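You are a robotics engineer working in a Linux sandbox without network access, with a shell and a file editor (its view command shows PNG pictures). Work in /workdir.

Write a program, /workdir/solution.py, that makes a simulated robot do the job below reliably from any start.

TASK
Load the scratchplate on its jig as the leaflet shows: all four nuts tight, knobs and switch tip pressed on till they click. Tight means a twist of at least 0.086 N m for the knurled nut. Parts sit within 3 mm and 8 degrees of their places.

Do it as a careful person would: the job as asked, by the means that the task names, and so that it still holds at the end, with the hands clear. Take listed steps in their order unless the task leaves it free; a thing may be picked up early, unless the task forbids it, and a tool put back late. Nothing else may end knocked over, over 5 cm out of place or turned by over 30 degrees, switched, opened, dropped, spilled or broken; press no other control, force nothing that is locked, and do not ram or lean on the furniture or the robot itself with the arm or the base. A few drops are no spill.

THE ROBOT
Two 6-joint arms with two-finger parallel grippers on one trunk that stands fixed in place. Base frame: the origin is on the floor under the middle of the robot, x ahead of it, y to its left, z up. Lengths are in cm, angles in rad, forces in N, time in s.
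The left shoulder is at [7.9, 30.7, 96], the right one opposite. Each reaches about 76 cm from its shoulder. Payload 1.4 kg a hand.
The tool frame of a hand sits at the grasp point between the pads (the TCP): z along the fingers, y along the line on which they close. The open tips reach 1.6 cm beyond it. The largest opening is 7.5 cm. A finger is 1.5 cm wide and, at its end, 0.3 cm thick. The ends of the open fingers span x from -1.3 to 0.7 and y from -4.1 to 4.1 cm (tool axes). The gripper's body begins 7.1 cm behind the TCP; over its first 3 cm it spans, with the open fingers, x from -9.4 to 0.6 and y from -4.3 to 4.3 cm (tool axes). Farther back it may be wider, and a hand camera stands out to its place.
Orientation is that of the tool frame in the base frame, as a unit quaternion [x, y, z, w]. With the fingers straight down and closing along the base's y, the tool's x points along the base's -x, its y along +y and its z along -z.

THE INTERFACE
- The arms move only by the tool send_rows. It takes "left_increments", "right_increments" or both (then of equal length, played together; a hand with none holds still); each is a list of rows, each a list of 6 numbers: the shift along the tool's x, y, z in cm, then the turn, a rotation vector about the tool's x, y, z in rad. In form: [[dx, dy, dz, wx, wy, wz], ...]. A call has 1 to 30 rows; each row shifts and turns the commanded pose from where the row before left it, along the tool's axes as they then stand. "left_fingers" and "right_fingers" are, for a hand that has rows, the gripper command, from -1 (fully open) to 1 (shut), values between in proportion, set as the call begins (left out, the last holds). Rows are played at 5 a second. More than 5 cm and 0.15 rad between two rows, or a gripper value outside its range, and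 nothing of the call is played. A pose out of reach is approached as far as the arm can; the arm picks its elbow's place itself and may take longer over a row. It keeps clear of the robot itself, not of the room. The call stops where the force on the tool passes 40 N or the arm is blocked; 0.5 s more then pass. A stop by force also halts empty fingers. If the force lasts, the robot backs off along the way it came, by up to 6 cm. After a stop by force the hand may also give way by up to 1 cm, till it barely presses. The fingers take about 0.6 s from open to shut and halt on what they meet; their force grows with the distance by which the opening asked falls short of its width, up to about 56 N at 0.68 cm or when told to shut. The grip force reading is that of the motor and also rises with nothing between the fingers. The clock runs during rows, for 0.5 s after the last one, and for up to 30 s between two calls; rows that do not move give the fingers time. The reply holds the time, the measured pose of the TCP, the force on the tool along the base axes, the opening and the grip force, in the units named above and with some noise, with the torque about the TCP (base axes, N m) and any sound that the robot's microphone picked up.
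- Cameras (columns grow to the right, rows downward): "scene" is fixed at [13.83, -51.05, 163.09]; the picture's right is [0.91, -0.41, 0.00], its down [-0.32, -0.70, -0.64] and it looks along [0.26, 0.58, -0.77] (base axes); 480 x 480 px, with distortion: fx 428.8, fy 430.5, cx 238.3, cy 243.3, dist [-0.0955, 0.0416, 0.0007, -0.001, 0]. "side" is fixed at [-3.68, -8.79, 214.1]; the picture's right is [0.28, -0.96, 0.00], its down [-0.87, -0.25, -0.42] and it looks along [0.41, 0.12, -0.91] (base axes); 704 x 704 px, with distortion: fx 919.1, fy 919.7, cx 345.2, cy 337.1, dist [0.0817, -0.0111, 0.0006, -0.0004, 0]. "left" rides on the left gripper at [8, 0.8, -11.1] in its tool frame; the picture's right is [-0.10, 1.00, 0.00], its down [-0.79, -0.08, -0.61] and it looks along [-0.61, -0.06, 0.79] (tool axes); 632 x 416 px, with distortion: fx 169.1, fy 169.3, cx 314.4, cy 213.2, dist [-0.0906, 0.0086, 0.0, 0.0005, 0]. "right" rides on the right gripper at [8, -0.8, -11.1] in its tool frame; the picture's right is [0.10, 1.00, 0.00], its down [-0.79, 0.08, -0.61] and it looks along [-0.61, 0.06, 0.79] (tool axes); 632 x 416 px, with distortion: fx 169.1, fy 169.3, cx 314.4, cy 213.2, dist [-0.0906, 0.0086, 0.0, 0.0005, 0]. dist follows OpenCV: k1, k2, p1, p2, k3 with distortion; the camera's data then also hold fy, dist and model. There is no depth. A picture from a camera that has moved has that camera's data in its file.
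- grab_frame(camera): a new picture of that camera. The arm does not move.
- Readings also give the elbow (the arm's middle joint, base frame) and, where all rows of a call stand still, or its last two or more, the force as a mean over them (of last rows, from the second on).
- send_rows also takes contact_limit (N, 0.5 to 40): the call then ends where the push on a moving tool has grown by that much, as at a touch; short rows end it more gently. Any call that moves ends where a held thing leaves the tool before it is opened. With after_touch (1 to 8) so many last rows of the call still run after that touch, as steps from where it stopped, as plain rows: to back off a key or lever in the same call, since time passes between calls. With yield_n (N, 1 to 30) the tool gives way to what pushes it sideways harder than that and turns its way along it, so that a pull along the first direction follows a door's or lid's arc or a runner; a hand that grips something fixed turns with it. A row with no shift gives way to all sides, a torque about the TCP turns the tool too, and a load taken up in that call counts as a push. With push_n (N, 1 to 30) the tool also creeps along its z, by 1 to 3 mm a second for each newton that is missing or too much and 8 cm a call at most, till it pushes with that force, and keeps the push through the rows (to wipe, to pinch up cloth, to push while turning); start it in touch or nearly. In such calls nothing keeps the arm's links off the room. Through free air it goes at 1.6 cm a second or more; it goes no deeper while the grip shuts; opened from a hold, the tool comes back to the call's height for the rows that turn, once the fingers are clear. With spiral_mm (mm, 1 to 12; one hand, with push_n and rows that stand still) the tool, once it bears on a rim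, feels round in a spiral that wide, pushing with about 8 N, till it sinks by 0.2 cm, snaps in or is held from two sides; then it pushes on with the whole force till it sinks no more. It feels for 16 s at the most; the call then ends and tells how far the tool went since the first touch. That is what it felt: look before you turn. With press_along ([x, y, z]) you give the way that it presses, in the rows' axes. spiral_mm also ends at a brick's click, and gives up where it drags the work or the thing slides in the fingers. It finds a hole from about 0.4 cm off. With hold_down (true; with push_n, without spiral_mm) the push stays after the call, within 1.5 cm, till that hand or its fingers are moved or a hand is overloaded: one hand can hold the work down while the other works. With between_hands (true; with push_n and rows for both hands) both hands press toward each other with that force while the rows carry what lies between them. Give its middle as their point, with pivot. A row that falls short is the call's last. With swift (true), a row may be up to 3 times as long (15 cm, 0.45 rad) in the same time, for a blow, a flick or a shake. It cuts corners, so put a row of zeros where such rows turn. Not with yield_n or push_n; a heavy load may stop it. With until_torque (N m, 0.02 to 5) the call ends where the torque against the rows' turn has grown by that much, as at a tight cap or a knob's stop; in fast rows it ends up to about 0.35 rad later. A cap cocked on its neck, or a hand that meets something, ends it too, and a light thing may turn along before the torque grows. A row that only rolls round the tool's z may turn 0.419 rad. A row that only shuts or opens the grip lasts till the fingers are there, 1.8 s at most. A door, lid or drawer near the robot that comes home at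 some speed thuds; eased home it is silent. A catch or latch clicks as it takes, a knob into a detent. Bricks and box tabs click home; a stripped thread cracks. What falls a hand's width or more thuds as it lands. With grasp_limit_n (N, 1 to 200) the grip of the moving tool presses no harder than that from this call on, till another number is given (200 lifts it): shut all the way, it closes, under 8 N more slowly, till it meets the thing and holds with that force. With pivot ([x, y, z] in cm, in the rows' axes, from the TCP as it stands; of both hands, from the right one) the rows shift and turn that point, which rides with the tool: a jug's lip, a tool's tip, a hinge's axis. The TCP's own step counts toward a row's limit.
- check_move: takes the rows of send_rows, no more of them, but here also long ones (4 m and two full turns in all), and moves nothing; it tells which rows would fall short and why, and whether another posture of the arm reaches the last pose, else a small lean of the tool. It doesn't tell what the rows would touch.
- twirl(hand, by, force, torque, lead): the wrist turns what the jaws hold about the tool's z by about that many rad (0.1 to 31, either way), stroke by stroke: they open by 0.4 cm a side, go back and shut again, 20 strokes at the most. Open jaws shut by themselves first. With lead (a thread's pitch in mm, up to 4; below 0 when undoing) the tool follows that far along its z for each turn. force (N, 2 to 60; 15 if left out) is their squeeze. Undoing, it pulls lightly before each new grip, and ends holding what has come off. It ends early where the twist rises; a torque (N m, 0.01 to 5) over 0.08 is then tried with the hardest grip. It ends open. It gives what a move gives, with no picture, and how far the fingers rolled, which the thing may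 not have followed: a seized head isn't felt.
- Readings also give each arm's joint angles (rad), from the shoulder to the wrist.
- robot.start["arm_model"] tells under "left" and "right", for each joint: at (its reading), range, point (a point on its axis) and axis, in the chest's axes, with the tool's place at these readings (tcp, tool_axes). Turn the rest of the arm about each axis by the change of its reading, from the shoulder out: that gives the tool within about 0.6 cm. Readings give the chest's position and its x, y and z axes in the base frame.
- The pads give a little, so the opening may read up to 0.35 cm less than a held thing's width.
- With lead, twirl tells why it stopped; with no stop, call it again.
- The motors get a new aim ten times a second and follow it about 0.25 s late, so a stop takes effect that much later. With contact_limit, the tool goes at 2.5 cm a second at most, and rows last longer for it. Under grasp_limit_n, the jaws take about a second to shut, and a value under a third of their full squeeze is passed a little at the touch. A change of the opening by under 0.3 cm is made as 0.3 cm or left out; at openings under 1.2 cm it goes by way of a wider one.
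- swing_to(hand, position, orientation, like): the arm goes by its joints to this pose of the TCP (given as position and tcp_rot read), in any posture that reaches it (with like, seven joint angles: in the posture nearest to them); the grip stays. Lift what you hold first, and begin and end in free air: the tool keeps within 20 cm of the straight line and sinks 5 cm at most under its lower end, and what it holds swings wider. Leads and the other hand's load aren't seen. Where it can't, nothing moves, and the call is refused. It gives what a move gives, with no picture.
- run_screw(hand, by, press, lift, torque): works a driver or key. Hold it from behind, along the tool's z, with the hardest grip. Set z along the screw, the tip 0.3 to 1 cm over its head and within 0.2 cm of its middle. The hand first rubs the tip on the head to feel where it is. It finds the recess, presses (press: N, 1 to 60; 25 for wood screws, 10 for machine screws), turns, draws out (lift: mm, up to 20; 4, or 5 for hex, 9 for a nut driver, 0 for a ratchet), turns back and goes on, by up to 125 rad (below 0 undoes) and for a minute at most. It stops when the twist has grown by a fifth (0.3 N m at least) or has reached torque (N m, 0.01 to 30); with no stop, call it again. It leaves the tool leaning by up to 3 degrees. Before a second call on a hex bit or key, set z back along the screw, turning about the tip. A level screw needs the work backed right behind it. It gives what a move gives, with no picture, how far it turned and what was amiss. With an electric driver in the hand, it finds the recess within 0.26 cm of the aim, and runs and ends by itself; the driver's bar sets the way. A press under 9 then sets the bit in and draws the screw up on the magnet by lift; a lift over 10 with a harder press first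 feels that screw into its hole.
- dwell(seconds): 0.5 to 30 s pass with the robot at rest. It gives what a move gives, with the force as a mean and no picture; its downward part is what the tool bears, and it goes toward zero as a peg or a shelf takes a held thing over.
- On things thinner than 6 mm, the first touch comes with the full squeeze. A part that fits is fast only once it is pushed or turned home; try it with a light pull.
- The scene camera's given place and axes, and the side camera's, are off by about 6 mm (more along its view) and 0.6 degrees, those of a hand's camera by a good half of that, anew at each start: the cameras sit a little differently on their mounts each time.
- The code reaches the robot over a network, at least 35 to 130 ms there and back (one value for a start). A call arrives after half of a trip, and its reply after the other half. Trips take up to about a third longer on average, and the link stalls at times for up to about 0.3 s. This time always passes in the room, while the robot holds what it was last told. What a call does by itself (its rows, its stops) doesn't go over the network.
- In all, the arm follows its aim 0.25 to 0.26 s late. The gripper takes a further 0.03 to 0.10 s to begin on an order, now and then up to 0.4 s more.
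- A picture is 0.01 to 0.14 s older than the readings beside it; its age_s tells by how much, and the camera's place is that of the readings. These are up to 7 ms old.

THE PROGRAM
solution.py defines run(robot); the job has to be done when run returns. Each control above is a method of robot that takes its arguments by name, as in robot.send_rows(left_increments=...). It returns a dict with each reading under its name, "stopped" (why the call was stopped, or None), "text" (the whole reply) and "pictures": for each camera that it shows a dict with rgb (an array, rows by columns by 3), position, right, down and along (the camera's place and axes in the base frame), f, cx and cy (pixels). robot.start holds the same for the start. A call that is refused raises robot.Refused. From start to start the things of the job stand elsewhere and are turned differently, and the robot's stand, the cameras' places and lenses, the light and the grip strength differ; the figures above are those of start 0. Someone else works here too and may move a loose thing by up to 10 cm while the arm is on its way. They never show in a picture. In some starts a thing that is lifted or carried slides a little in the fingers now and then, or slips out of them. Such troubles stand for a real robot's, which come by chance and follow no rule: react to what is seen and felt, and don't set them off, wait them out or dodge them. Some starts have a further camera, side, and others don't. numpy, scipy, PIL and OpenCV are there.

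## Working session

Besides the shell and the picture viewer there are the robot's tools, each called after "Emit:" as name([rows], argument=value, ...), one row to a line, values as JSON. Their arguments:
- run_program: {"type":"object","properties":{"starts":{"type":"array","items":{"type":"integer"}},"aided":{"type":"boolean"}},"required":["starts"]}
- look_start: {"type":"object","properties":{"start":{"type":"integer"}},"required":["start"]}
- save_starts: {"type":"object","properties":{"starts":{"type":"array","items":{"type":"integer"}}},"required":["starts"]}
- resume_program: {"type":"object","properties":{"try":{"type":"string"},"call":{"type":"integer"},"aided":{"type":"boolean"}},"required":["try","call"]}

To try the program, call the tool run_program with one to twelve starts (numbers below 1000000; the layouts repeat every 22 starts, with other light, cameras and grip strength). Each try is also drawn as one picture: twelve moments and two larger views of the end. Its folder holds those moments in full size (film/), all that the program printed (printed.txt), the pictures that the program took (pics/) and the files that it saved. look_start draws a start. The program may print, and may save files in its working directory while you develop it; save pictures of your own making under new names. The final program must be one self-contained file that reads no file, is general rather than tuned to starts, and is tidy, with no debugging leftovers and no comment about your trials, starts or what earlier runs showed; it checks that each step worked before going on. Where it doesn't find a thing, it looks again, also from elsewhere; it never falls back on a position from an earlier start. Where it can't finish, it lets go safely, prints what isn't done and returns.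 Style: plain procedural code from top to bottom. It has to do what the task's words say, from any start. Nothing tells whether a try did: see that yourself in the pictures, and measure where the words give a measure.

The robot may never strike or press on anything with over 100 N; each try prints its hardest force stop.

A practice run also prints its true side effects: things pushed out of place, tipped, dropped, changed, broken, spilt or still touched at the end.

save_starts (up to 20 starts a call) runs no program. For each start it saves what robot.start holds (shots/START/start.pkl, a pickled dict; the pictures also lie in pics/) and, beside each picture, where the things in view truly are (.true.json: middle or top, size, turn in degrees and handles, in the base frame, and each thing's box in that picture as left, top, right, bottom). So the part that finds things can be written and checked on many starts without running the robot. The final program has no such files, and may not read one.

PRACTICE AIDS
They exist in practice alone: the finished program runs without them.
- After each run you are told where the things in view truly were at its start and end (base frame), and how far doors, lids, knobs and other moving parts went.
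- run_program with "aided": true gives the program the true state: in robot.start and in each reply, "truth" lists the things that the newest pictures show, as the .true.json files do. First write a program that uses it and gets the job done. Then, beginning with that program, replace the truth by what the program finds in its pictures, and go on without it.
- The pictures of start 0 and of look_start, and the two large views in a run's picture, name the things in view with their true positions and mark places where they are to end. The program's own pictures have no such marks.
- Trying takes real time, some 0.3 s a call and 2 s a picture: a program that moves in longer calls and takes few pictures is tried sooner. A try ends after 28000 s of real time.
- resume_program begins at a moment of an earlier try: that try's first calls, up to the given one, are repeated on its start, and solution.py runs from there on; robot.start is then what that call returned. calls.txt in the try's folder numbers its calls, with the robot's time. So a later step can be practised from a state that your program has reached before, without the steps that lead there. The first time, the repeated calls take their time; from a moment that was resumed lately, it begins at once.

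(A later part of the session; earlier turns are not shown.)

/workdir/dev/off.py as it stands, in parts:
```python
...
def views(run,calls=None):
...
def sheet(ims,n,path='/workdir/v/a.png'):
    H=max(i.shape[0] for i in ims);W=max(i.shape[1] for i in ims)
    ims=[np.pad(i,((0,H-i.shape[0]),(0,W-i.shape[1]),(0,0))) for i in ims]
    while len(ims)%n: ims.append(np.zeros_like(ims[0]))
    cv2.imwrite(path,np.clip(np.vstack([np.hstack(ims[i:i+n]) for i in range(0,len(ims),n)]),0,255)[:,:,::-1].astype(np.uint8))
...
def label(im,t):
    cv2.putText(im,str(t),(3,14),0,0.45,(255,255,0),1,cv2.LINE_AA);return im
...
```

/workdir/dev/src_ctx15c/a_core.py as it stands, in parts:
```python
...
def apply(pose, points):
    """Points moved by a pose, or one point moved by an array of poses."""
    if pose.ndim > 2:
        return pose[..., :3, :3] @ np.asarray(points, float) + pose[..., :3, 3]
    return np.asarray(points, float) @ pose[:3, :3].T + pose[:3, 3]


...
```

```bash
cd /workdir; cat dev/off.py; cat src/f_job.py src/h_run.py; ls runs/044_start244/pics | tail -40
```

```text
import sys,pickle,glob,os,json
_src=''.join(open(f).read() for f in sorted(glob.glob('/workdir/src/[a-y]_*.py')))
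exec(compile(_src,'SRC','exec'))
def note(*w): print(*w)
def tr(p): return None
def agree(): return None
np.set_printoptions(precision=3,suppress=True,linewidth=200)
def views(run,calls=None):
    if os.path.exists(f'/workdir/runs/{run}/views.pks'):
        V=[];f=open(f'/workdir/runs/{run}/views.pks','rb')
        try:
            while 1: V.append(pickle.load(f))
        except (EOFError,pickle.UnpicklingError): pass
    else: V=pickle.load(open(f'/workdir/runs/{run}/views.pkl','rb'))
    if calls is not None: V=[v for v in V if v['call'] in calls]
    for v in V: v['soft']=cv2.GaussianBlur(v['rgb'].astype(np.float32),(0,0),0.7)
    return V
def load_state(run):
    state.clear(); state.update(pickle.load(open(f'/workdir/runs/{run}/state.pkl','rb')))
def sheet(ims,n,path='/workdir/v/a.png'):
    H=max(i.shape[0] for i in ims);W=max(i.shape[1] for i in ims)
    ims=[np.pad(i,((0,H-i.shape[0]),(0,W-i.shape[1]),(0,0))) for i in ims]
    while len(ims)%n: ims.append(np.zeros_like(ims[0]))
    cv2.imwrite(path,np.clip(np.vstack([np.hstack(ims[i:i+n]) for i in range(0,len(ims),n)]),0,255)[:,:,::-1].astype(np.uint8))
def zoom(v,p,size=6,N=300,gain=1.0,lines=()):
    """virtual pinhole, upright, aimed at bench point p; size cm across"""
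    c=v['pose'][:3,3];p=np.array(p,float);z=(p-c)/norm(p-c);x=np.cross(z,[0,0,1.]);x/=norm(x);y=np.cross(z,x)
    g=(np.arange(N)-N/2+.5)*size/N
    P=p+g[None,:,None]*x+g[:,None,None]*y
    im=np.clip(sample(v['rgb'].astype('f4'),pixels(v,P))*gain,0,255).astype(np.uint8).copy()
    for L,col in lines:
        d=np.asarray(L,float)-c;k=norm(p-c)/(d@z);uv=np.c_[d@x*k,d@y*k]*N/size+N/2-.5
        cv2.polylines(im,[np.round(uv*16).astype(np.int32)],True,col,1,cv2.LINE_AA,4)
    return im
def label(im,t):
    cv2.putText(im,str(t),(3,14),0,0.45,(255,255,0),1,cv2.LINE_AA);return im
def old_views(run):
    V=views(run)
    for v in V: v['pose']=shift(0,0,0.2)@v['pose']
    return V
def top(v,z,x0,x1,y0,y1,s,gain=1.):
    im,ok=from_above(v,z,np.arange(x1,x0,-1/s),np.arange(y1,y0,-1/s)); return np.clip(im*ok[...,None]*gain,0,255).astype('u1')
def grid(im,x1,y1,s,step):
    im=im.copy()
    for x in np.arange(np.floor(x1/step)*step,x1-im.shape[0]/s,-step):
        r=int(round((x1-x)*s)); im[r:r+1,::4]=255; cv2.putText(im,'%g'%x,(0,r-1),0,0.35,(255,255,0),1)
    for y in np.arange(np.floor(y1/step)*step,y1-im.shape[1]/s,-step):
        c=int(round((y1-y)*s)); im[::4,c:c+1]=255; cv2.putText(im,'%g'%y,(c+1,10),0,0.35,(255,255,0),1)
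    return im
def zoom_fit(v,shape,pose,size=6,N=300,gain=1.3,others=(),at=None):
    rows=shown_edges(v,shape,pose,others)
    p=apply(pose,[0,0,0 if isinstance(shape,np.ndarray) else max(s['top'] for s in shape)/2]) if at is None else np.array(at,float)
    im=zoom(v,p,size,N,gain)
    c=v['pose'][:3,3];z=(p-c)/norm(p-c);x=np.cross(z,[0,0,1.]);x/=norm(x);y=np.cross(z,x)
    d=apply(pose,rows[:,0])-c;k=norm(p-c)/(d@z);uv=np.c_[d@x*k,d@y*k]*N/size+N/2-.5
    for q in uv: cv2.circle(im,tuple(np.round(q*16).astype(int)),14,(255,0,255),-1,cv2.LINE_AA,4)
    return im
YAW0={'pickup':90,'cap':90,'switch':90,'pot':90,'jack':90,'nut':0,'knob':0}
NAME={'coil':'pickup','pickup cap':'cap','switch':'switch','potent':'pot','jack':'jack','nut':'nut','knob':'knob','plate':'plate'}
def truths(v,run=None):
    out=[]
    T=v['truth'] if run is None else [t for w in run for t in (w['truth'] or [])]
    for t in {tuple(t['centre']):t for t in T}.values():
        k=[b for a,b in NAME.items() if a in t['name']][0]
        out.append((k,inv(v['bench'])@flat(t['centre'][0],t['centre'][1],rad(t['yaw']+90),t['foot_top_z'][0])))
    return out
def show(v,k=1,extra=()):
    im=cv2.resize(v['rgb'],None,fx=k,fy=k,interpolation=cv2.INTER_CUBIC).copy()
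    cs,_=cv2.findContours(cv2.resize(v['hidden'],None,fx=k,fy=k),cv2.RETR_LIST,cv2.CHAIN_APPROX_NONE);cv2.drawContours(im,cs,-1,(0,255,255),1)
    for pts,col in [(JIG_EDGES[:,0],(255,0,255))]+list(extra):
        for q in pixels(v,pts)[apply(inv(v['pose']),pts)[:,2]>1]: cv2.circle(im,tuple(np.round(((q+.5)*k-.5)*16).astype(int)),10,col,-1,cv2.LINE_AA,4)
    return im
def plot(series,W=420,H=300,title=''):
    """series: list of (x,y)"""
    im=np.full((H,W,3),30,np.uint8);X=np.concatenate([np.ravel(s[0]) for s in series]);Y=np.concatenate([np.ravel(s[1]) for s in series])
    x0,x1,y0,y1=X.min(),X.max()+1e-9,Y.min(),Y.max()+1e-9
    f=lambda x,y:np.c_[10+(np.asarray(x)-x0)/(x1-x0)*(W-20),H-10-(np.asarray(y)-y0)/(y1-y0)*(H-40)]
    for L in (([x0,x1],[0,0]),([0,0],[y0,y1])): cv2.polylines(im,[f(*L).astype(np.int32)],False,(90,90,90))
    for s,c in zip(series,[(255,80,80),(80,255,80),(100,150,255),(255,255,0),(255,0,255),(0,255,255)]*5):
        P=f(s[0],s[1]);cv2.polylines(im,[(P*16).astype(np.int32)],False,c,1,cv2.LINE_AA,4)
        for p in P: cv2.circle(im,tuple((p*16).astype(int)),24,c,-1,cv2.LINE_AA,4)
    return label(im,'%s x %.3g..%.3g y %.3g..%.3g'%(title,x0,x1,y0,y1))
KN={'pickup':'coil','cap':'cap','pot':'potent','switch':'toggle','jack':'jack','nut':'nut','knob':'knob','plate':'plate'}
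def true_bench(run):
    st=pickle.load(open('/workdir/shots/%d/start.pkl'%(int(run.split('start')[1])%22),'rb'))
    import re
    T=json.load(open(glob.glob('/workdir/shots/%d/pics/*scene.true.json'%(int(run.split('start')[1])%22))[0]))
    T=T if isinstance(T,list) else T['things']
    n=np.array([t['centre'] for t in T if 'nut' in t['name']]);y=rad([t for t in T if 'nut' in t['name']][0]['yaw']+90)
    return flat(*n.mean(0)[:2],y,74)@shift(20.7,25.1)
OFF={'pot':0.35}
def true_of(v,part,B):
    """upright truth pose nearest to a part"""
    kind=part['kind'];T=[t for t in v['truth'] or [] if KN.get(kind,'zz') in t['name']]
    if not T: return None
    t=min(T,key=lambda t:norm(apply(inv(B),t['centre'])[:2]-part['pose'][:2,3]))
    P=inv(B)@flat(t['centre'][0],t['centre'][1],rad(t['yaw']+90),t['foot_top_z'][0])@shift(OFF.get(kind,0),0)
    if kind not in('pot','plate') and abs(wrap(yaw_of(P)-yaw_of(part['pose'])))>1.6: P=P@turn(2,np.pi)
    return P
def held_of(v): return [p for p,h in zip(v['parts'],v['held']) if h][0]


# ------------------------------------------------------------- loose fits

# For each kind: the height of its underside when seated and when it first meets what takes it,
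# and how far to turn it to and fro when it does not go in.
SEATS = {"pickup": (2.2, 2.6, 0.012), "cap": (2.47, 4.1, 0.012), "switch": (1.03, 2.6, 0.04), "pot": (2.12, 2.6, 0.06),
         "jack": (1.4, 2.6, 0.04)}
HOLE_GRID = np.stack(np.meshgrid(*[np.linspace(-0.48, 0.48, 25)] * 2, indexing="ij"), -1)


def come_over(hand, hover):
    """Carry the held part to a pose just over its place; False if it has slid in the fingers."""
    travel(hand, raised(hover, 1.1) @ inv(state[hand]["held"]["grip"]))
    if slid(hand, look(hand)):
        return False
    align(hand, hover)
    return True


def next_spot(tries, heading=0.0):
    """Where to aim for a hole, from its supposed place, after tries that missed: pairs of the aim and the spot touched.

    The place is least sure along the heading, which is the way that the camera looks."""
    chance = (1 + ((HOLE_GRID @ turn(2, heading)[:2, :2]) ** 2 / (0.11, 0.055)).sum(-1)) ** -3
    for _, touched in tries:
        chance = chance * (1 - 0.85 * np.exp(-((HOLE_GRID - touched[:2]) ** 2).sum(-1) / 0.013))
    likeliest = HOLE_GRID.reshape(-1, 2)[np.argmax(cv2.GaussianBlur(chance, (0, 0), 1.5))]
    return likeliest - sum((touched[:2] - aim for aim, touched in tries[-4:]), np.zeros(2)) / (len(tries[-4:]) + 1.5)


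def peck(hand, tool, lift, depth):
    """Lift the hand, come down at a pose and press lightly there."""
    path = [raised(state[hand]["aim"], lift + 0.12), raised(tool, lift), raised(tool, lift)] if lift else []
    path += [raised(tool, z) for z in (0.2, 0.05, -0.12, -0.12, -0.12)]
    glide(hand, path, [0] * (len(path) - 2) + [depth / 2, depth], 0.5)
    carry(hand, where(hand))


def lower(hand, target, rim, twist=0.0):
    """Bring the held part past the rim at which it may catch, down to a target; False if it does not get there."""
    part, tries = state[hand]["held"], []
    drop = rim - target[2, 3]
    on_rim, hover = raised(target, drop), raised(target, drop + 0.2)
    if not come_over(hand, hover):
        return False
    lifted = True
    for attempt in range(18):
        aim, yaw = next_spot(tries, hand_angles(state[hand]["aim"])[0]), twist * min(attempt / 3, 2) * np.sin(2.4 * attempt)
        peck(hand, shift(*aim) @ on_rim @ turn(2, yaw) @ inv(part["grip"]), 0 if lifted else 0.35, 0.3)
        touched = part["pose"][:3, 3] - on_rim[:3, 3]
        note("    peck", aim, yaw, touched)
        entered = touched[2] < max([-0.21] + [spot[2] - 0.25 for _, spot in tries])
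        tries.append((aim, touched))
        if entered:
            descend(hand, shift(*touched[:2]) @ raised(target, -0.15) @ turn(2, yaw) @ inv(part["grip"]), 0.06)
            look(hand, steady=False)
            note("  down", to_six(inv(target) @ part["pose"]), agree(), tr(part))
            if part["pose"][2, 3] < target[2, 3] + min(0.32, 0.62 * drop) and misfit(part, target)[0] < 0.5:
                return True
        lifted = entered or attempt % 6 == 5
        if lifted:
            move(hand, raised(hover, 0.2) @ inv(part["grip"]), step=0.4, rest=2)
            if slid(hand, look(hand)):
                return False
            align(hand, hover)
    return False


def insert(hand, target):
    """Lower the held part into its pocket, or a cap over its pickup, and let go."""
    part = state[hand]["held"]
    if not lower(hand, target, *SEATS[part["kind"]][1:]):
        return False
    let_go(hand)
    part["pose"] = target
    note("  seated", tr(part))
    return True


def easiest_part(kind, target):
    """The loose part of a kind that is easiest to bring to a target. If none is known, it is looked for."""
    loose = of_kind(kind, False) or [dict(kind=kind, pose=shift(*HANDY), placed=False)]
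    return max(loose, key=lambda part: plan_move(part, target)["merit"]) if len(loose) > 1 else loose[0]


def load(kind, target, put):
    """Put a part of a kind in one of its places."""
    bring(easiest_part(kind, target), target, put)


def rake(hand, target):
    """Lower the held cap onto the bench, draw it back with what lies under it, and put it aside."""
    cap = state[hand]["held"]
    if not come_over(hand, raised(target, 1.0)):
        return False
    descend(hand, raised(target, -0.05) @ inv(cap["grip"]))
    look(hand, steady=False)
    note("  rake down", to_six(inv(target) @ cap["pose"]), agree(), tr(cap))
    heading = hand_angles(state[hand]["aim"])[0]
    path = shift(np.outer(np.arange(0, 5.6, 0.3), (-np.cos(heading), -np.sin(heading), 0))) @ target
    free = np.isfinite(cap_merits(path[8:], inv(cap["grip"]), height_maps(cap)))
    glide(hand, raised(path[:8 + np.argmin([*free, False])], -0.05) @ inv(cap["grip"]), 0.0, 0.5)
    move(hand, raised(state[hand]["aim"], 1.6), step=0.4)
    put_aside(hand)
    return True


def fetch(tip):
    """If the switch tip lies beyond the reach of both hands, rake it nearer with a cap while these are still free."""
    for least in (-np.inf, -4, -4, -4):
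        if ease_of_reach(tip) <= least:
            inspect_tip(tip)
        if ease_of_reach(tip) > least:
            return
        forget(tip)
        target = cap_over(centre_of("tip", tip["pose"]))
        note("fetch", centre_of("tip", tip["pose"]), tip["pose"][:3, 2], target is not None and to_six(target))
        if target is not None:
            cap = easiest_part("cap", target)
            bring(cap, target, rake)
            cap["placed"] = False
        seek(tip)
        note("fetched", centre_of("tip", tip["pose"]), tip["pose"][:3, 2])


# --------------------------------------------------------------- the plate

PLATE_TOP = 3.85
BUSHING_TOPS = (4.32, 4.32, 4.32, 4.45)
HOLE_MIDDLES = np.c_[STUDS + SLOTS, np.zeros(7)]


def tilted(height):
    """The plate's pose at a height over the studs, with its far side raised so that the fingers stay clear of the caps."""
    return shift(-4.8, 0, height + 0.12) @ turn(1, -0.11) @ shift(4.8, 0, -0.12)


def held_plate(hand, steady=True):
    """Look where the held plate is; returns how well its edges fit and where its stud holes are."""
    plate, view = state[hand]["held"], look(hand, steady)
    plate["pose"], fit = fit_plate([view], plate["pose"], between_pads(view))
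    plate["grip"] = inv(view["tool"]) @ plate["pose"]
    holes = apply(plate["pose"], HOLE_MIDDLES[:4] + [0, 0, 0.12]) - HOLE_MIDDLES[:4] - [0, 0, 0.12]
    note("  plate", fit, holes.mean(0), holes[:, 2], to_six(plate["pose"])[3:], agree(), tr(plate))
    return fit, holes


def plate_is_handy(hand):
    """Whether the hand can bring the plate down, as it now lies in the fingers."""
    plate = state[hand]["held"]
    return np.isfinite(merit(hand, (tilted(4.6) @ inv(plate["grip"]))[None], plate["width"], height_maps(plate))[0])


def thread_plate(hand):
    """Lower the held plate over the shafts; False if it has slid too far in the fingers."""
    plate = state[hand]["held"]
    travel(hand, tilted(6.7) @ inv(plate["grip"]))
    for _ in range(14):
        fit, holes = held_plate(hand)
        aside, highest = np.linalg.norm(holes[:, :2], axis=1).max(), holes[:3, 2].max()
        if fit < 0.42 or not plate_is_handy(hand):
            return False
        if highest < 5.5 and aside < 0.35:
            return True
        if 6.0 < highest < 6.45 and aside < 0.11:
            descend(hand, tilted(5.1) @ inv(plate["grip"]), 0.02)
        else:
            settle(hand, raised(state[hand]["aim"], max(0, 6.2 - highest)), tilted(6.2) @ inv(plate["grip"]),
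                   step=0.5, within=0.06, tries=2)
    return False


def hook_plate(hand):
    """Peck with the threaded plate till its holes have passed the rims of the bushings."""
    plate, tries = state[hand]["held"], []
    settle(hand, tilted(4.7) @ inv(plate["grip"]), step=0.3, within=0.07, tries=2)
    held_plate(hand)
    for _ in range(24):
        aim = np.clip(next_spot(tries), -0.25, 0.25)
        tool = shift(*aim) @ tilted(4.32) @ inv(plate["grip"])
        glide(hand, [raised(state[hand]["aim"], 0.6)] * bool(tries) + [raised(tool, z) for z in (0.35, 0.35, 0.2, 0.1)]
              + [shift(0.05 * np.cos(2 * k), 0.05 * np.sin(2 * k), -0.05 * k) @ tool for k in range(7)]
              + [raised(tool, -0.35)], 0.0, 0.5)
        fit, holes = held_plate(hand, False)
        note("    peck", aim)
        if (holes[:, 2] < np.array(BUSHING_TOPS) - 0.13).all() or fit < 0.42 or not plate_is_handy(hand):
            return
        tries.append((aim, holes.mean(0)))


def fingertips_on(hand, point):
    """The most upright pose in which the open fingers stand on the plate to both sides of a point."""
    leans = np.arange(0.1, 0.95, 0.05)
    poses = hand_pose(point, 0.0, leans)
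    return poses[np.argmax(merit(hand, raised(poses, 0.1), 4.9, height_maps(of_kind("plate")[0])) - leans)]


def knead(hand, plate, spot, size, phase):
    """Press lightly on the plate with the fingertips, and drag it to and fro through its place in ever other directions."""
    touch = apply(plate["pose"], [*spot, 0.25])
    tool = fingertips_on(hand, [*spot, touch[2]])
    on_plate = shift(*(touch[:2] - spot)) @ tool
    travel(hand, raised(on_plate, 0.5))
    glide(hand, [raised(on_plate, 0.2), on_plate, on_plate, on_plate, tool, tool], [0, 0, 0.2, 0.3, 0.3, 0.3], 0.5)
    steps = np.arange(1, 25)
    ways, angles = size * np.sin(steps * np.pi / 4), phase + 0.14 * steps
    glide(hand, shift(ways * np.cos(angles), ways * np.sin(angles)) @ tool, 0.3 - 0.12 * np.sin(steps * np.pi / 2) ** 2, 0.5)
    note("    knead", spot, size, corner_of(where(hand))[2] - touch[2], lag(hand)[:3])
    if corner_of(where(hand))[2] < touch[2] - 0.17:
        descend(hand, raised(tool, PLATE_TOP - 0.3 - touch[2]), 0.1)
    move(hand, raised(tool, 0.7), step=0.4)


def lay_plate(hand, _):
    """Put the plate on, and work it down over the bushings and the caps with the fingertips."""
    plate, target = state[hand]["held"], shift(0, 0, POST_TOP)
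    if not thread_plate(hand):
        return False
    hook_plate(hand)
    let_go(hand)
    plate["pose"] = raised(target, 0.35)
    state["ground"] = np.maximum(state["ground"], np.float32(1.3) * state["stand"])
    for attempt in range(14):
        try:
            travel(hand, fingertips_on(hand, (-4.0, 0, 7.2)), 4.9)
            view = look(hand)
            guess, fit = threaded_plate(view)
            note("  laid", fit, apply(guess, HOLE_MIDDLES)[:, 2] - POST_TOP, tr(plate))
            if fit > 0.28 and apply(guess, HOLE_MIDDLES)[:, 2].max() < POST_TOP + 0.25:
                plate["pose"] = target
                return True
            guess = guess if fit > 0.28 else plate["pose"]
            found, fit = fit_plate([view], guess, guess)
            plate["pose"] = found if fit > 0.45 else raised(target, 0.5)
            rises = apply(plate["pose"], HOLE_MIDDLES)[:, 2] - POST_TOP
            note("  edges", fit, to_six(inv(target) @ plate["pose"]), rises)
            on_studs = rises[:4].max() > 0.55 and attempt % 4 < 3
            spots = [(-4.5, 0), (-4.3, -4.8)] if on_studs else [(-2.4, 2.0), (2.5, 2.0), (-2.4, -3.6)]
            knead(hand, plate, np.array(spots[attempt % len(spots)]), (0.25, 0.4, 0.55)[attempt % 3], 1.3 * attempt)
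        except Blocked:
            back_off()
    raise Trouble("the plate does not go down")


# ----------------------------------------------------------------- the job

# The leaflet's steps in their order: the kind of part, the pose to bring it to, and how it is fitted there.
STEPS = ([(kind, shift(*slot, SEATS[kind][0]), insert) for kind in ("pickup", "cap") for slot in SLOTS]
         + [(kind, shift(*STUDS[k], SEATS[kind][0]), insert) for kind, k in (("pot", 1), ("pot", 2), ("jack", 3), ("switch", 0))]
         + [("plate", tilted(4.1), lay_plate)]
         + [("nut", shift(*stud, top), screw_on) for stud, top in zip(STUDS, BUSHING_TOPS)]
         + [(kind, shift(*STUDS[k], height), press_on)
            for kind, k, height in (("tip", 0, 5.5), ("knob", 1, 4.6), ("knob", 2, 4.6))])


def withdraw():
    """Put down what is still held, and take both arms away."""
    for hand in SIDE:
        for action in ([put_aside] if state[hand]["held"] else []) + [park]:
            try:
                action(hand)
            except (Trouble, state["robot"].Refused):
                if state[hand]["held"]:
                    fingers(hand, state[hand]["held"]["width"] + 1.0)
                    state[hand]["held"] = None
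                back_off()


def run(robot):
    begin(robot)
    done = 0
    try:
        survey()
        for tip in of_kind("tip"):
            fetch(tip)
        for step in STEPS:
            load(*step)
            done += 1
            checkpoint(step[0])
        print("The scratchplate is loaded.")
    except (Trouble, robot.Refused) as trouble:
        print("Stopped because %s. Not done: %s." % (trouble, ", ".join(step[0] for step in STEPS[done:])))
    withdraw()
776_left.json
776_left.png
779_left.json
779_left.png
781_left.json
781_left.png
784_left.json
784_left.png
792_left.json
792_left.png
847_left.json
847_left.png
850_left.json
850_left.png
853_left.json
853_left.png
855_left.json
855_left.png
859_left.json
859_left.png
862_left.json
862_left.png
865_left.json
865_left.png
868_left.json
868_left.png
874_left.json
874_left.png
934_left.json
934_left.png
937_left.json
937_left.png
941_left.json
941_left.png
944_left.json
944_left.png
947_left.json
947_left.png
954_left.json
954_left.png
```

```bash
cd /workdir; cat src/e_hands.py
```

```text
# ------------------------------------------------------------------ survey

LOOKOUTS = {"left": [(-8, 6), (-19, 9), (-19, -6), (-19, -22), (-19, -38), (-6, -32), (-4, -14)],
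            "right": [(-14, -20), (-6, -22), (-6, -38), (-20, -40), (-20, -26)]}


def lookout(hand, spot, height=13.0):
    """A pose within reach that has the hand's camera as nearly as may be over a spot."""
    heading = outward(hand, spot)
    back, lean = (grid.ravel() for grid in np.meshgrid(np.arange(0, 40, 2.0), (-0.3, -0.15, 0, 0.15, 0.3), indexing="ij"))
    poses = hand_pose((0, 0, height), heading, lean)
    way = np.array(spot) - np.outer(back, [np.cos(heading), np.sin(heading)]) - apply(poses, (8, 0, -11))[:, :2]
    poses = shift(*way.T) @ poses
    return poses[np.argmax(arm_room(hand, poses) > 0.1)]


def vantage(hand, point, bearing):
    """A free pose from which the hand's camera sees a point closely and slantwise from a bearing, or None."""
    heading, lean, slant, distance = (grid.ravel() for grid in np.meshgrid(
        np.arange(24) * np.pi / 12, np.arange(-0.3, 1.0, 0.15), (0.6, 0.75, 0.9), (13.0, 15.0, 17.0, 20.0, 23.0), indexing="ij"))
    way = np.stack([np.cos(bearing) * np.cos(slant), np.sin(bearing) * np.cos(slant), np.sin(slant)], -1)
    cameras = hand_pose((0, 0, 0), heading, lean) @ state[hand]["mount"]
    cameras[:, :3, 3] = point + way * distance[:, None]
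    poses, (right, down, along) = cameras @ inv(state[hand]["mount"]), apply(inv(cameras), point).T
    framed = (abs(right) < 1.45 * along) & (down > -0.95 * along) & (down < 0.25 * abs(right) - 0.12 * along)
    maps = height_maps()
    scores = merit(hand, raised(poses, -0.7), FULL_OPENING, maps) - 0.25 * distance - 2 * slant
    scores[~framed | (clearance(raised(poses, -0.8), FULL_OPENING, maps) < 3)] = -np.inf
    return poses[np.argmax(scores)] if np.isfinite(scores.max()) else None


def take_turn(hand):
    """Get the other arm out of the way. The right one is calibrated when it is first needed."""
    park("right" if hand == "left" else "left")
    if hand == "right" and not state[hand]["practised"]:
        state[hand]["practised"] = True
        look_round(hand, LOOKOUTS[hand][:2])
        practise(hand)


def view_from(hand, pose, opening=FULL_OPENING):
    """A list with the view from a pose; it is empty if the arm does not get there."""
    try:
        travel(hand, pose, opening, settled=False)
    except Blocked:
        back_off()
        return []
    return [look(hand)]


def look_round(hand, spots, height=13.0):
    """Views from over some spots."""
    take_turn(hand)
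    return [view for spot in spots for view in view_from(hand, lookout(hand, spot, height))]


def practise(hand):
    """Views of the jig in varied postures, which teach the arm its errors."""
    views = []
    for corner, heading, opening in (((-2, -4, 8), -0.5, 5.0), ((2, 4, 8), 0.4, 3.5), ((-12, -8, 9), 0.7, 7.5),
                                     ((-14, 2, 9), -0.9, 6.0), ((-16, -14, 9), 1.3, 7.5)):
        pose = easiest(hand, corner, heading)
        if arm_room(hand, pose[None])[0] > 0.1:
            views += view_from(hand, pose, opening)
    return views


def of_kind(kind, placed=None):
    return [part for part in state["parts"] if part["kind"] == kind and placed in (None, part["placed"])]


def forget(part):
    state["parts"] = [one for one in state["parts"] if one is not part]


def add_missing(views, least, region=BENCH_REGION):
    """Add the parts that the views show and that are not known yet; True if none is missing then."""
    for kind, count in COUNTS.items():
        missing = count - len(of_kind(kind))
        if missing:
            state["parts"] += [part for score, part in identify(views, kind, state["parts"], region)[:missing] if score > least]
    return all(len(of_kind(kind)) == count for kind, count in COUNTS.items())


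def survey():
    """Find the jig, calibrate the left arm on it, and find the parts and the room round them."""
    park("right")
    find_jig()
    look("left")
    views = look_round("left", LOOKOUTS["left"]) + practise("left")
    if not add_missing(views, 1.25):
        views += look_round("left", [(2, 10), (4, -16), (-14, 14)], 10.0) + look_round("right", LOOKOUTS["right"])
        add_missing(views, 0.9)
    map_room(views)


def views_round(point):
    """Close views of a point from two sides."""
    views = []
    for hand in SIDE:
        for aside in (0.8, -0.8, 0.0, 1.5, -1.5, 2.4, -2.4):
            pose = vantage(hand, point, outward(hand, point) + np.pi + aside) if len(views) < 2 else None
            if pose is not None:
                take_turn(hand)
                views += view_from(hand, pose)
    return views


def check_places(part, views, checked, bias):
    """Look closely at the likeliest places of a part; add to the checked ones how well it fits there, and in what pose."""
    kind, near, fits = part["kind"], part["pose"][:2, 3], []

    def fitted(views, point):
        fit, pose = fit_stance(views, kind, point, surroundings(dict(pose=shift(point))), bias)
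        return fit - np.interp(norm(point[:2] - near), (12, 25), (0, 0.15)), pose

    for point in blots(views, kind, near, 5):
        fits.append(fitted(nearest_views(views, shift(point), 3), point))
        note("  blot", centre_of(kind, fits[-1][1]), fits[-1][0], fits[-1][1][2, 2])
    for fit, pose in sorted(fits, key=lambda one: -one[0])[:3]:
        point = centre_of(kind, pose)
        if fit > 0.45 and all(norm(point - centre_of(kind, other)) > 1.0 for _, other in checked):
            state["parts"].append(dict(kind=kind, pose=pose, placed=False))
            close = views_round(point)
            state["parts"].pop()
            fit, pose = fitted(close + nearest_views(views, pose, 3 - len(close)), point)
            checked.append((fit * bool(close), right_way_up(close, kind, pose) if kind in HOLES and bias < 0.3 else pose))
            note("  close", centre_of(kind, pose), fit, checked[-1][1][2, 2], len(close), tr(dict(kind=kind, pose=pose)))
            if fit > 0.9:
                return


def seek(part, fallen=False):
    """Look for a part that is not where it was thought to be: near there first, then all over the bench."""
    forget(part)
    kind, (x, y), views, checked = part["kind"], part["pose"][:2, 3], [], []
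    bias = 0.04 if fallen or not upright(part) else 0.3
    for hand, spots, least in (("left", [(max(x - 6, -24), min(y + 3, 9)), (max(x - 8, -24), y - 8)], 0.7),
                               ("left", LOOKOUTS["left"], 0.55), ("right", LOOKOUTS["right"], 0.45)):
        views += look_round(hand, spots)
        found = [] if kind in COATS and kind != "nut" else [
            (score / 2, one["pose"]) for score, one in identify(views, kind, state["parts"], BENCH_REGION)[:1]]
        if kind == "plate":
            guesses = [raised(resting(kind, *place), 1.0) for _, *place in candidates(views, kind, BENCH_REGION, 2)]
            found = [(fit + 0.15, pose) for pose, fit in (fallen_plate(views[-6:], guess) for guess in guesses)]
        if kind in COATS and not (found and found[0][0] > least and not fallen):
            check_places(part, views, checked, bias)
        fit, pose = max(found + checked, key=lambda one: one[0], default=(0, None))
        if fit > least:
            part.update(pose=pose, views=[])
            state["parts"].append(part)
            return
    raise Trouble("the %s was not found" % kind)


def inspect_tip(tip):
    """Find from two sides how the switch tip lies or stands, and which of its ends is open; False if that fails."""
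    tip["views"] = []
    for _ in range(3):
        middle, axis = apply(tip["pose"], (0, 0, 0.78)), tip["pose"][:3, 2]
        along = np.arctan2(axis[1], axis[0]) if abs(axis[2]) < 0.8 else outward("left", middle) + 0.75 * np.pi
        views, ends = [], []
        for hand, quarters in (("left", (0, 2)), ("right", (0, 2)), ("left", (1, 3)), ("right", (1, 3)),
                               ("left", (0.5, 1.5, 2.5, 3.5))):
            for quarter in quarters if hand == "left" or not ends or quarters[0] else ():
                pose = vantage(hand, middle, along + quarter * np.pi / 2) if len(views) < 2 else None
                if pose is not None and quarter not in ends:
                    take_turn(hand)
                    views += view_from(hand, pose)
                    ends = (ends + [quarter])[:len(views)]
        if len(views) < 2:
            seek(tip)
            return False
        tip["pose"], miss = fit_tip(views, tip["pose"])
        middle, axis = apply(tip["pose"], (0, 0, 0.78)), tip["pose"][:3, 2]
        rays = [view["pose"][:3, 3] - middle for view in views]
        end_on = [hollowness(view, middle, axis, 1.56, 0.84) for view, ray in zip(views, rays)
                  if abs(ray @ axis) > 0.48 * norm(ray)]
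        note("tip", ends, miss, apply(tip["pose"], (0, 0, 0.78)), axis, end_on)
        if miss < 0.3 and end_on:
            if sum(end * (hollow - 0.085) for hollow, end in end_on) > 0:
                tip["pose"] = tip["pose"] @ shift(0, 0, 1.56) @ turn(0, np.pi)
            tip["views"] = views
            return True
        if miss > 0.6:
            seek(tip)
    return False


# ---------------------------------------------------------- pick and place

SQUEEZE = {"cap": 20, "pickup": 30, "plate": 55, "nut": 30, "switch": 30}


def height_of(part):
    return points_of(part["kind"], part["pose"])[:, 2].max()


def surroundings(part):
    """The solids that may hide a part."""
    near = [one for one in state["parts"] if norm(one["pose"][:2, 3] - part["pose"][:2, 3]) < 16]
    return solids(near, part) + [JIG_BODY["planes"]]


def level_frame(tool, point):
    """Level axes at a point, with y along the line on which the fingers close."""
    return flat(point[0], point[1], np.arctan2(tool[1, 1], tool[0, 1]) - np.pi / 2, point[2])


def between_pads(view):
    return level_frame(view["tool"], apply(view["tool"], (0, 0, 1)))


def find_again(part, view):
    """Correct a loose part's pose by a close view; False if the part has to be planned for anew."""
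    kind, before = part["kind"], part["pose"]
    if kind == "tip":
        found, miss = fit_tip(part["views"] + [view] * 3, before)
        seen = miss < 0.35 and found[:3, 2] @ before[:3, 2] > 0.9
        note("  tip", miss, to_six(inv(before) @ found))
    else:
        found, edges, colours = pin_down([view], kind, before, 0.7, surroundings(part))
        seen = edges > 0.45 if kind == "plate" else edges + colours > 0.6
        note("  fit", edges, colours, to_six(inv(before) @ found), agree())
    part["doubted"] = not seen and not part.get("doubted")
    if part["doubted"]:
        inspect_tip(part) if kind == "tip" else seek(part, "home" in part or "misses" in part)
    if not seen:
        return not part["doubted"]
    part["pose"] = found
    return norm(found[:3, 3] - before[:3, 3]) < 0.5


def pick(part, plan):
    """Take a part as planned. False if it stood elsewhere or was missed; its pose is then found anew."""
    hand, kind = plan["hand"], part["kind"]
    take_turn(hand)
    tool = part["pose"] @ plan["approach"]
    above = height_of(part) + 0.9 - corner_of(tool)[2]
    travel(hand, raised(tool, above), plan["opening"])
    note("pick", kind, hand, hand_angles(tool))
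    if not find_again(part, look(hand)):
        return False
    found = part["pose"]
    tool = found @ plan["approach"]
    move(hand, raised(tool, above - 0.3), tool, step=0.7, shake=6)
    blocked = lag(hand)[2] < -0.3
    width = 0.0 if blocked else fingers(hand, 0, SQUEEZE.get(kind, 45))
    note("  lag", lag(hand), "width", width, plan["width"], reading(hand, "finger_force"), tr(part))
    crosswise = (kind == "switch" and upright(part) and min(width, plan["width"]) > 1.35
                 and (width > 1.59) != (plan["width"] > 1.6))
    if crosswise or not -0.45 < width - plan["width"] < 0.2:
        fingers(hand, plan["opening"])
        move(hand, raised(tool, above))
        part.update(pose=found @ turn(2, crosswise * np.pi / 2), views=[], misses=part.get("misses", 0) + 1)
        if part["misses"] % 2 == 0 and not crosswise:
            seek(part, True)
        if blocked and part["misses"] > 1:
            raise barring(hand, tool, "the hand was held up on its way down")
        return False
    state[hand]["held"] = part
    if kind == "nut" and 1.0 < found[2, 3] < 2.0:
        state["parts"].append(dict(kind="peg", pose=shift(*found[:2, 3]), placed=True))
    part.update(grip=inv(where(hand)) @ found, planned=inv(plan["grip"]), width=width, placed=False, views=[], home=found)
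    view = look(hand, steady=False)
    guess = view["tool"] @ inv(plan["grip"])
    if np.allclose(plan["grip"][:3, :3], plan["approach"][:3, :3]):
        guess = raised(guess, found[2, 3] - guess[2, 3])
        guess[:3, :3] = found[:3, :3]
        along = level_frame(view["tool"], found[:3, 3])[:3, 0]
        guess[:3, 3] += along * ((found[:3, 3] - guess[:3, 3]) @ along)
    if kind != "tip":
        spread = np.array([0.15, 0.04, 0.03, 0.005, 0.01, 0.04 * (kind not in ROUND)])
        guess = fit_pose([view], SHAPES[kind], guess, spread, surroundings(part), between_pads(view))[0]
    part["grip"] = inv(view["tool"]) @ guess
    note("  held", to_six(part["grip"] @ plan["grip"]), agree())
    carry(hand, view["tool"])
    points = shown_edges(view, SHAPES[kind], part["pose"], surroundings(part))[:, 0]
    part["looks"] = (points, grain_round(view, part["pose"][None], points)) if len(points) > 10 else None
    return True


def familiarity(view, part, poses):
    """For each of some poses: how much a view shows the held part there as it looked when it was taken."""
    if part["looks"] is None:
        return np.zeros(len(poses))
    points, grain = part["looks"]
    return (grain_round(view, poses, points) * grain).sum((1, 2, 3)) / ((grain ** 2).sum() + 1)


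def slid(hand, view):
    """Find the held part's place in the fingers anew; True if it has slid too far to be put in like that."""
    part = state[hand]["held"]
    if reading(hand, "gripper_width") < min(part["width"] - 0.4, 0.3):
        raise Dropped(hand)
    shape, others, frame = SHAPES[part["kind"]], surroundings(part), between_pads(view)
    if part["kind"] == "plate":
        before, (part["pose"], fit) = part["pose"], fit_plate([view], part["pose"], frame)
        part["grip"] = inv(view["tool"]) @ part["pose"]
        note("  plate slid?", fit, to_six(inv(before) @ part["pose"]), tr(part))
        return fit < 0.4 or norm(to_six(inv(before) @ part["pose"]) * [1, 1, 1, 5, 5, 5]) > 0.9
    sinkings = np.arange(0, 0.6, 0.04)
    scores = familiarity(view, part, raised(part["pose"], -sinkings))
    if scores.max() > max(0.6, scores[0] + 0.03):
        part["pose"] = raised(part["pose"], -sinkings[np.argmax(scores)])
        part["grip"] = inv(view["tool"]) @ part["pose"]
    x, z = (grid.ravel() for grid in np.meshgrid(np.linspace(-0.24, 0.24, 5), np.linspace(-0.24, 0.24, 5)))

    def search(forth, up, pitch):
        poses = frame @ shift(forth + x, 0, up + z) @ turn(1, pitch) @ inv(frame) @ part["pose"]
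        scores = (familiarity(view, part, poses) + (part["kind"] != "tip") * edge_scores([view], shape, poses, others)
                  - 0.12 * abs(forth + x) - 0.04 * abs(up + z) - 0.2 * abs(pitch))
        return poses[np.argmax(scores)], scores.max()

    before = search(0, 0, 0)[1]
    found, after = max((search(forth, up, pitch) for forth in (-1.2, -0.6, 0, 0.6, 1.2) for up in (-1.2, -0.6, 0, 0.6)
                        for pitch in (-0.45, -0.3, -0.18, -0.09, 0, 0.09, 0.18, 0.3, 0.45)), key=lambda fit: fit[1])
    note("  slid?", scores[0], scores.max(), sinkings[np.argmax(scores)], before, after, to_six(inv(frame) @ found @ inv(part["pose"]) @ frame)[::2], part["pose"][:3, 3], tr(part))
    if after < before + 0.18:
        return False
    part.update(pose=found, grip=inv(view["tool"]) @ found)
    return True


def misfit(part, target):
    """How far a part is from a target sideways, and how far it is turned."""
    off = to_six(inv(target) @ part["pose"])
    return norm(off[:2]), abs(off[5]) * (part["kind"] not in ROUND)


def align(hand, target, within=0.07):
    """Bring the held part to a pose in free air, by the picture."""
    part = state[hand]["held"]
    for _ in range(3):
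        settle(hand, target @ inv(part["grip"]), within=0.06, tries=2)
        look(hand)
        note("  align", to_six(inv(target) @ part["pose"]), agree())
        aside, turned = misfit(part, target)
        if aside < within and turned < 0.01:
            break


def descend(hand, pose, wiggle=0.04):
    """Go slowly down to a pose, circling a little on the way."""
    start = state[hand]["aim"]
    way = to_six(inv(start) @ pose)
    count = 3 + int(6 * norm(way[:3]))
    path = [shift(wiggle * np.cos(k), wiggle * np.sin(k)) @ start @ to_pose(way * k / count) for k in range(1, count)]
    return glide(hand, path + [pose])


def let_go(hand, gap=0.3):
    """Take the pressure off, open a little and go up clear of the part."""
    part = state[hand]["held"]
    move(hand, where(hand), shake=4)
    fingers(hand, part["width"] + 0.2 + 2 * gap)
    state[hand]["held"] = None
    here = state[hand]["aim"]
    move(hand, raised(here, height_of(part) + 0.9 - corner_of(here)[2]), step=0.8, rest=1)


def set_down(hand, pose):
    """Let the held part down at a pose on the bench."""
    part = state[hand]["held"]
    kind = part["kind"]
    travel(hand, raised(pose, 0.6) @ inv(part["grip"]))
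    if slid(hand, look(hand)):
        above = points_of(kind, part["pose"])[:, 2].min() - points_of(kind, pose)[:, 2].min()
        descend(hand, raised(state[hand]["aim"], -above - 0.15))
    else:
        descend(hand, raised(pose, -0.1) @ inv(part["grip"]))
    carry(hand, where(hand))
    let_go(hand)
    middle = points_of(kind, part["pose"]).mean(0)
    if pose[2, 2] > 0.8:
        pose = flat(0, 0, yaw_of(pose), REST_HEIGHTS[kind] if kind == "plate" else support(middle))
    part["pose"] = shift(*(middle - points_of(kind, pose).mean(0))[:2]) @ pose


def put_aside(hand):
    """Put the held part down to take it anew: on a bare place, or else where it was taken from."""
    part = state[hand]["held"]
    kind, maps, home = part["kind"], height_maps(part), part["home"]
    level = grounded(kind, shift(*-home[:2, 3]) @ home, 0.3 * (kind == "nut"))
    poses = np.vstack([home[None]] + ([] if kind == "plate" else free_places(kind, level, maps)))
    tools = poses @ inv(part["planned"])
    angles = np.array([hand_angles(tool)[0] - outward(hand, tool[:3, 3]) for tool in tools])
    scores = merit(hand, tools, part["width"] + 0.8, maps) - 0.04 * np.linalg.norm(poses[:, :2, 3] - HANDY, axis=1)
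    scores[0] = -20
    set_down(hand, poses[np.argmax(scores - 0.3 * abs(wrap(angles)))])


def stroke(part, plan):
    """Set the shut fingers on a part, drag it or tip it over as planned, and look where it has got to."""
    hand, path = plan["hand"], np.vstack([np.zeros((3, 3)), plan["path"]])
    take_turn(hand)
    travel(hand, raised(part["pose"] @ plan["approach"], 1.3), 0.0)
    note("stroke", part["kind"], hand, hand_angles(state[hand]["aim"]), path[-1], tr(part))
    if find_again(part, look(hand)):
        tool, part["drags"] = part["pose"] @ plan["approach"], part.get("drags", 0) + 1
        settle(hand, raised(tool, 0.6), within=0.08)
        depth = min(0.2 + 0.2 * part["drags"], 0.4 if part["kind"] == "tip" else 0.8)
        glide(hand, shift(path) @ tool, np.minimum(0.15 * np.arange(len(path)), depth), 0.5)
        note("  stroked", lag(hand)[:3])
        move(hand, raised(state[hand]["aim"], 2.0 - path[-1, 2]), step=0.6)
        part["pose"] = shift(*path[-1, :2]) @ part["pose"]
        seek(part)
        note("  now", centre_of(part["kind"], part["pose"]), part["pose"][:3, 2], tr(part))


def bring(part, target, put):
    """Take a part to its place, where put(hand, target) fits it, and cope with what goes wrong on the way."""
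    stuck = 0
    for hand in SIDE:
        state[hand]["barred"] = []
    for attempt in range(18):
        try:
            for hand in SIDE:
                if state[hand]["held"]:
                    put_aside(hand)
            if not any(one is part for one in state["parts"]):
                seek(part, True)
            made_out = part["kind"] != "tip" or part["views"] or inspect_tip(part)
            plan = plan_next(part, target) if made_out or attempt % 2 else plan_drag(part)
            note("plan", part["kind"], plan.get("hand"), plan.get("final"), plan["merit"])
            if not np.isfinite(plan["merit"]):
                stuck += 1
                if stuck > 2:
                    raise Trouble("no way was found to take the " + part["kind"])
                for hand in SIDE:
                    state[hand]["barred"] = []
                seek(part)
            elif "path" in plan:
                stroke(part, plan)
            elif not pick(part, plan):
                continue
            elif not plan["final"]:
                set_down(plan["hand"], plan["target"])
                if part["kind"] in COATS and part["home"][2, 2] < 0.8:
                    seek(part, True)
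            elif put(plan["hand"], plan["target"]):
                part["placed"] = True
                return
        except Dropped as dropped:
            hand = dropped.args[0]
            carry(hand, where(hand))
            note("DROPPED", part["kind"], part["pose"][:3, 3], tr(part))
            state[hand]["held"] = None
            forget(part)
        except Blocked as blocked:
            note("BLOCKED", blocked)
            back_off()
    raise Trouble("the %s could not be put in its place" % part["kind"])
```

```bash
cd /workdir; cat > dev/w80.py <<'EOF'
exec(open('dev/off.py').read())
V=[v for v in views('044_start244') if v['call']>=950]
for v in V:
    t=[p for p in v['parts'] if p['kind']=='tip']
    print(v['call'],v.get('hand'),v['pose'][:3,3],v['tool'][:3,3],[ (apply(p['pose'],(0,0,.78)),p['pose'][:3,2]) for p in t])
sheet([label(v['rgb'].copy(),v['call']) for v in V[:12]],3)
EOF
python3 dev/w80.py; grep -n "tip" runs/044_start244/out.txt | head -20 | cut -c1-200
```

```text
950 left [-15.273 -15.04   11.451] [-4.041 -9.743  6.998] [(array([-13.783,  -2.091,   0.42 ]), array([-0.821,  0.572,  0.   ]))]
954 left [-22.713   3.9     7.998] [-9.544  3.441  7.337] [(array([-13.783,  -2.091,   0.42 ]), array([-0.821,  0.572,  0.   ]))]
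958 left [-6.167 -7.24  12.213] [-13.02  -13.35    2.739] [(array([-13.783,  -2.091,   0.42 ]), array([-0.821,  0.572,  0.   ]))]
962 left [-18.735   0.838  22.829] [-8.459 -1.435 14.873] []
965 left [-22.221  -9.348  22.794] [-12.931 -14.258  14.816] []
968 left [-17.858   6.659  22.823] [-7.318  5.943 14.92 ] []
971 left [-18.838   9.561  22.586] [-8.356  9.59  14.573] []
974 left [-20.36   -5.025  22.749] [-10.508  -8.797  14.826] []
977 left [-26.358 -15.951  22.658] [-18.19  -22.602  14.713] []
980 left [-31.414 -23.102  22.578] [-24.899 -31.309  14.562] []
983 left [-26.119 -16.486  22.712] [-17.948 -23.104  14.743] []
986 left [-20.314  -7.133  22.632] [-10.672 -11.426  14.717] []
991 right [-24.456 -29.29   22.505] [-16.301 -21.759  14.991] []
994 right [-21.219 -32.183  22.39 ] [-12.426 -25.464  14.827] []
997 right [-17.367 -42.425  22.612] [ -7.129 -38.196  15.065] []
1000 right [-19.862 -41.253  23.994] [-11.048 -36.906  14.877] []
1003 right [-22.686 -29.349  22.55 ] [-14.351 -22.     15.049] []
1008 left [-25.801 -12.097   7.816] [-14.793  -6.379   3.322] [(array([-25.754,  -1.128,   0.42 ]), array([ 0.007, -1.   , -0.   ]))]
1011 left [-26.053   9.507   7.75 ] [-26.563  -2.872   3.216] [(array([-25.754,  -1.128,   0.42 ]), array([ 0.007, -1.   , -0.   ]))]
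1014 left [-23.681   2.974  25.386] [-16.1     1.411  14.702] []
1017 left [-23.524  -8.035  24.015] [-15.36  -12.187  14.519] []
1020 left [-17.932   6.754  22.869] [-7.413  6.056 14.937] []
1023 left [-18.831   9.486  22.616] [-8.342  9.502 14.614] []
1026 left [-20.448  -4.981  22.67 ] [-10.567  -8.766  14.79 ] []
1029 left [-26.325 -15.974  22.712] [-18.12  -22.617  14.8  ] []
1032 left [-31.338 -23.053  22.631] [-24.799 -31.317  14.692] []
1035 left [-26.116 -16.407  22.733] [-17.963 -23.039  14.758] []
1038 left [-20.308  -7.274  22.732] [-10.656 -11.538  14.813] []
1043 right [-24.378 -29.262  22.622] [-16.255 -21.697  15.105] []
1046 right [-21.281 -32.172  22.225] [-12.566 -25.472  14.552] []
1049 right [-17.303 -42.534  22.487] [ -7.053 -38.312  14.948] []
1052 right [-19.886 -41.225  23.988] [-11.076 -36.878  14.866] []
1055 right [-22.67  -29.45   22.556] [-14.38  -22.094  15.013] []
475:[958 2185s] tip [0, 2] inf [-13.783  -2.091   0.42 ] [-0.821  0.572  0.   ] [(0.02621891349554062, np.float64(1.0)), (0.024211401119828224, np.float64(-1.0))]
476:[1011 2264s] tip [0, 2] inf [-25.754  -1.128   0.42 ] [ 0.007 -1.    -0.   ] [(0.05605129525065422, np.float64(1.0)), (0.0689752995967865, np.float64(-1.0))]
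```

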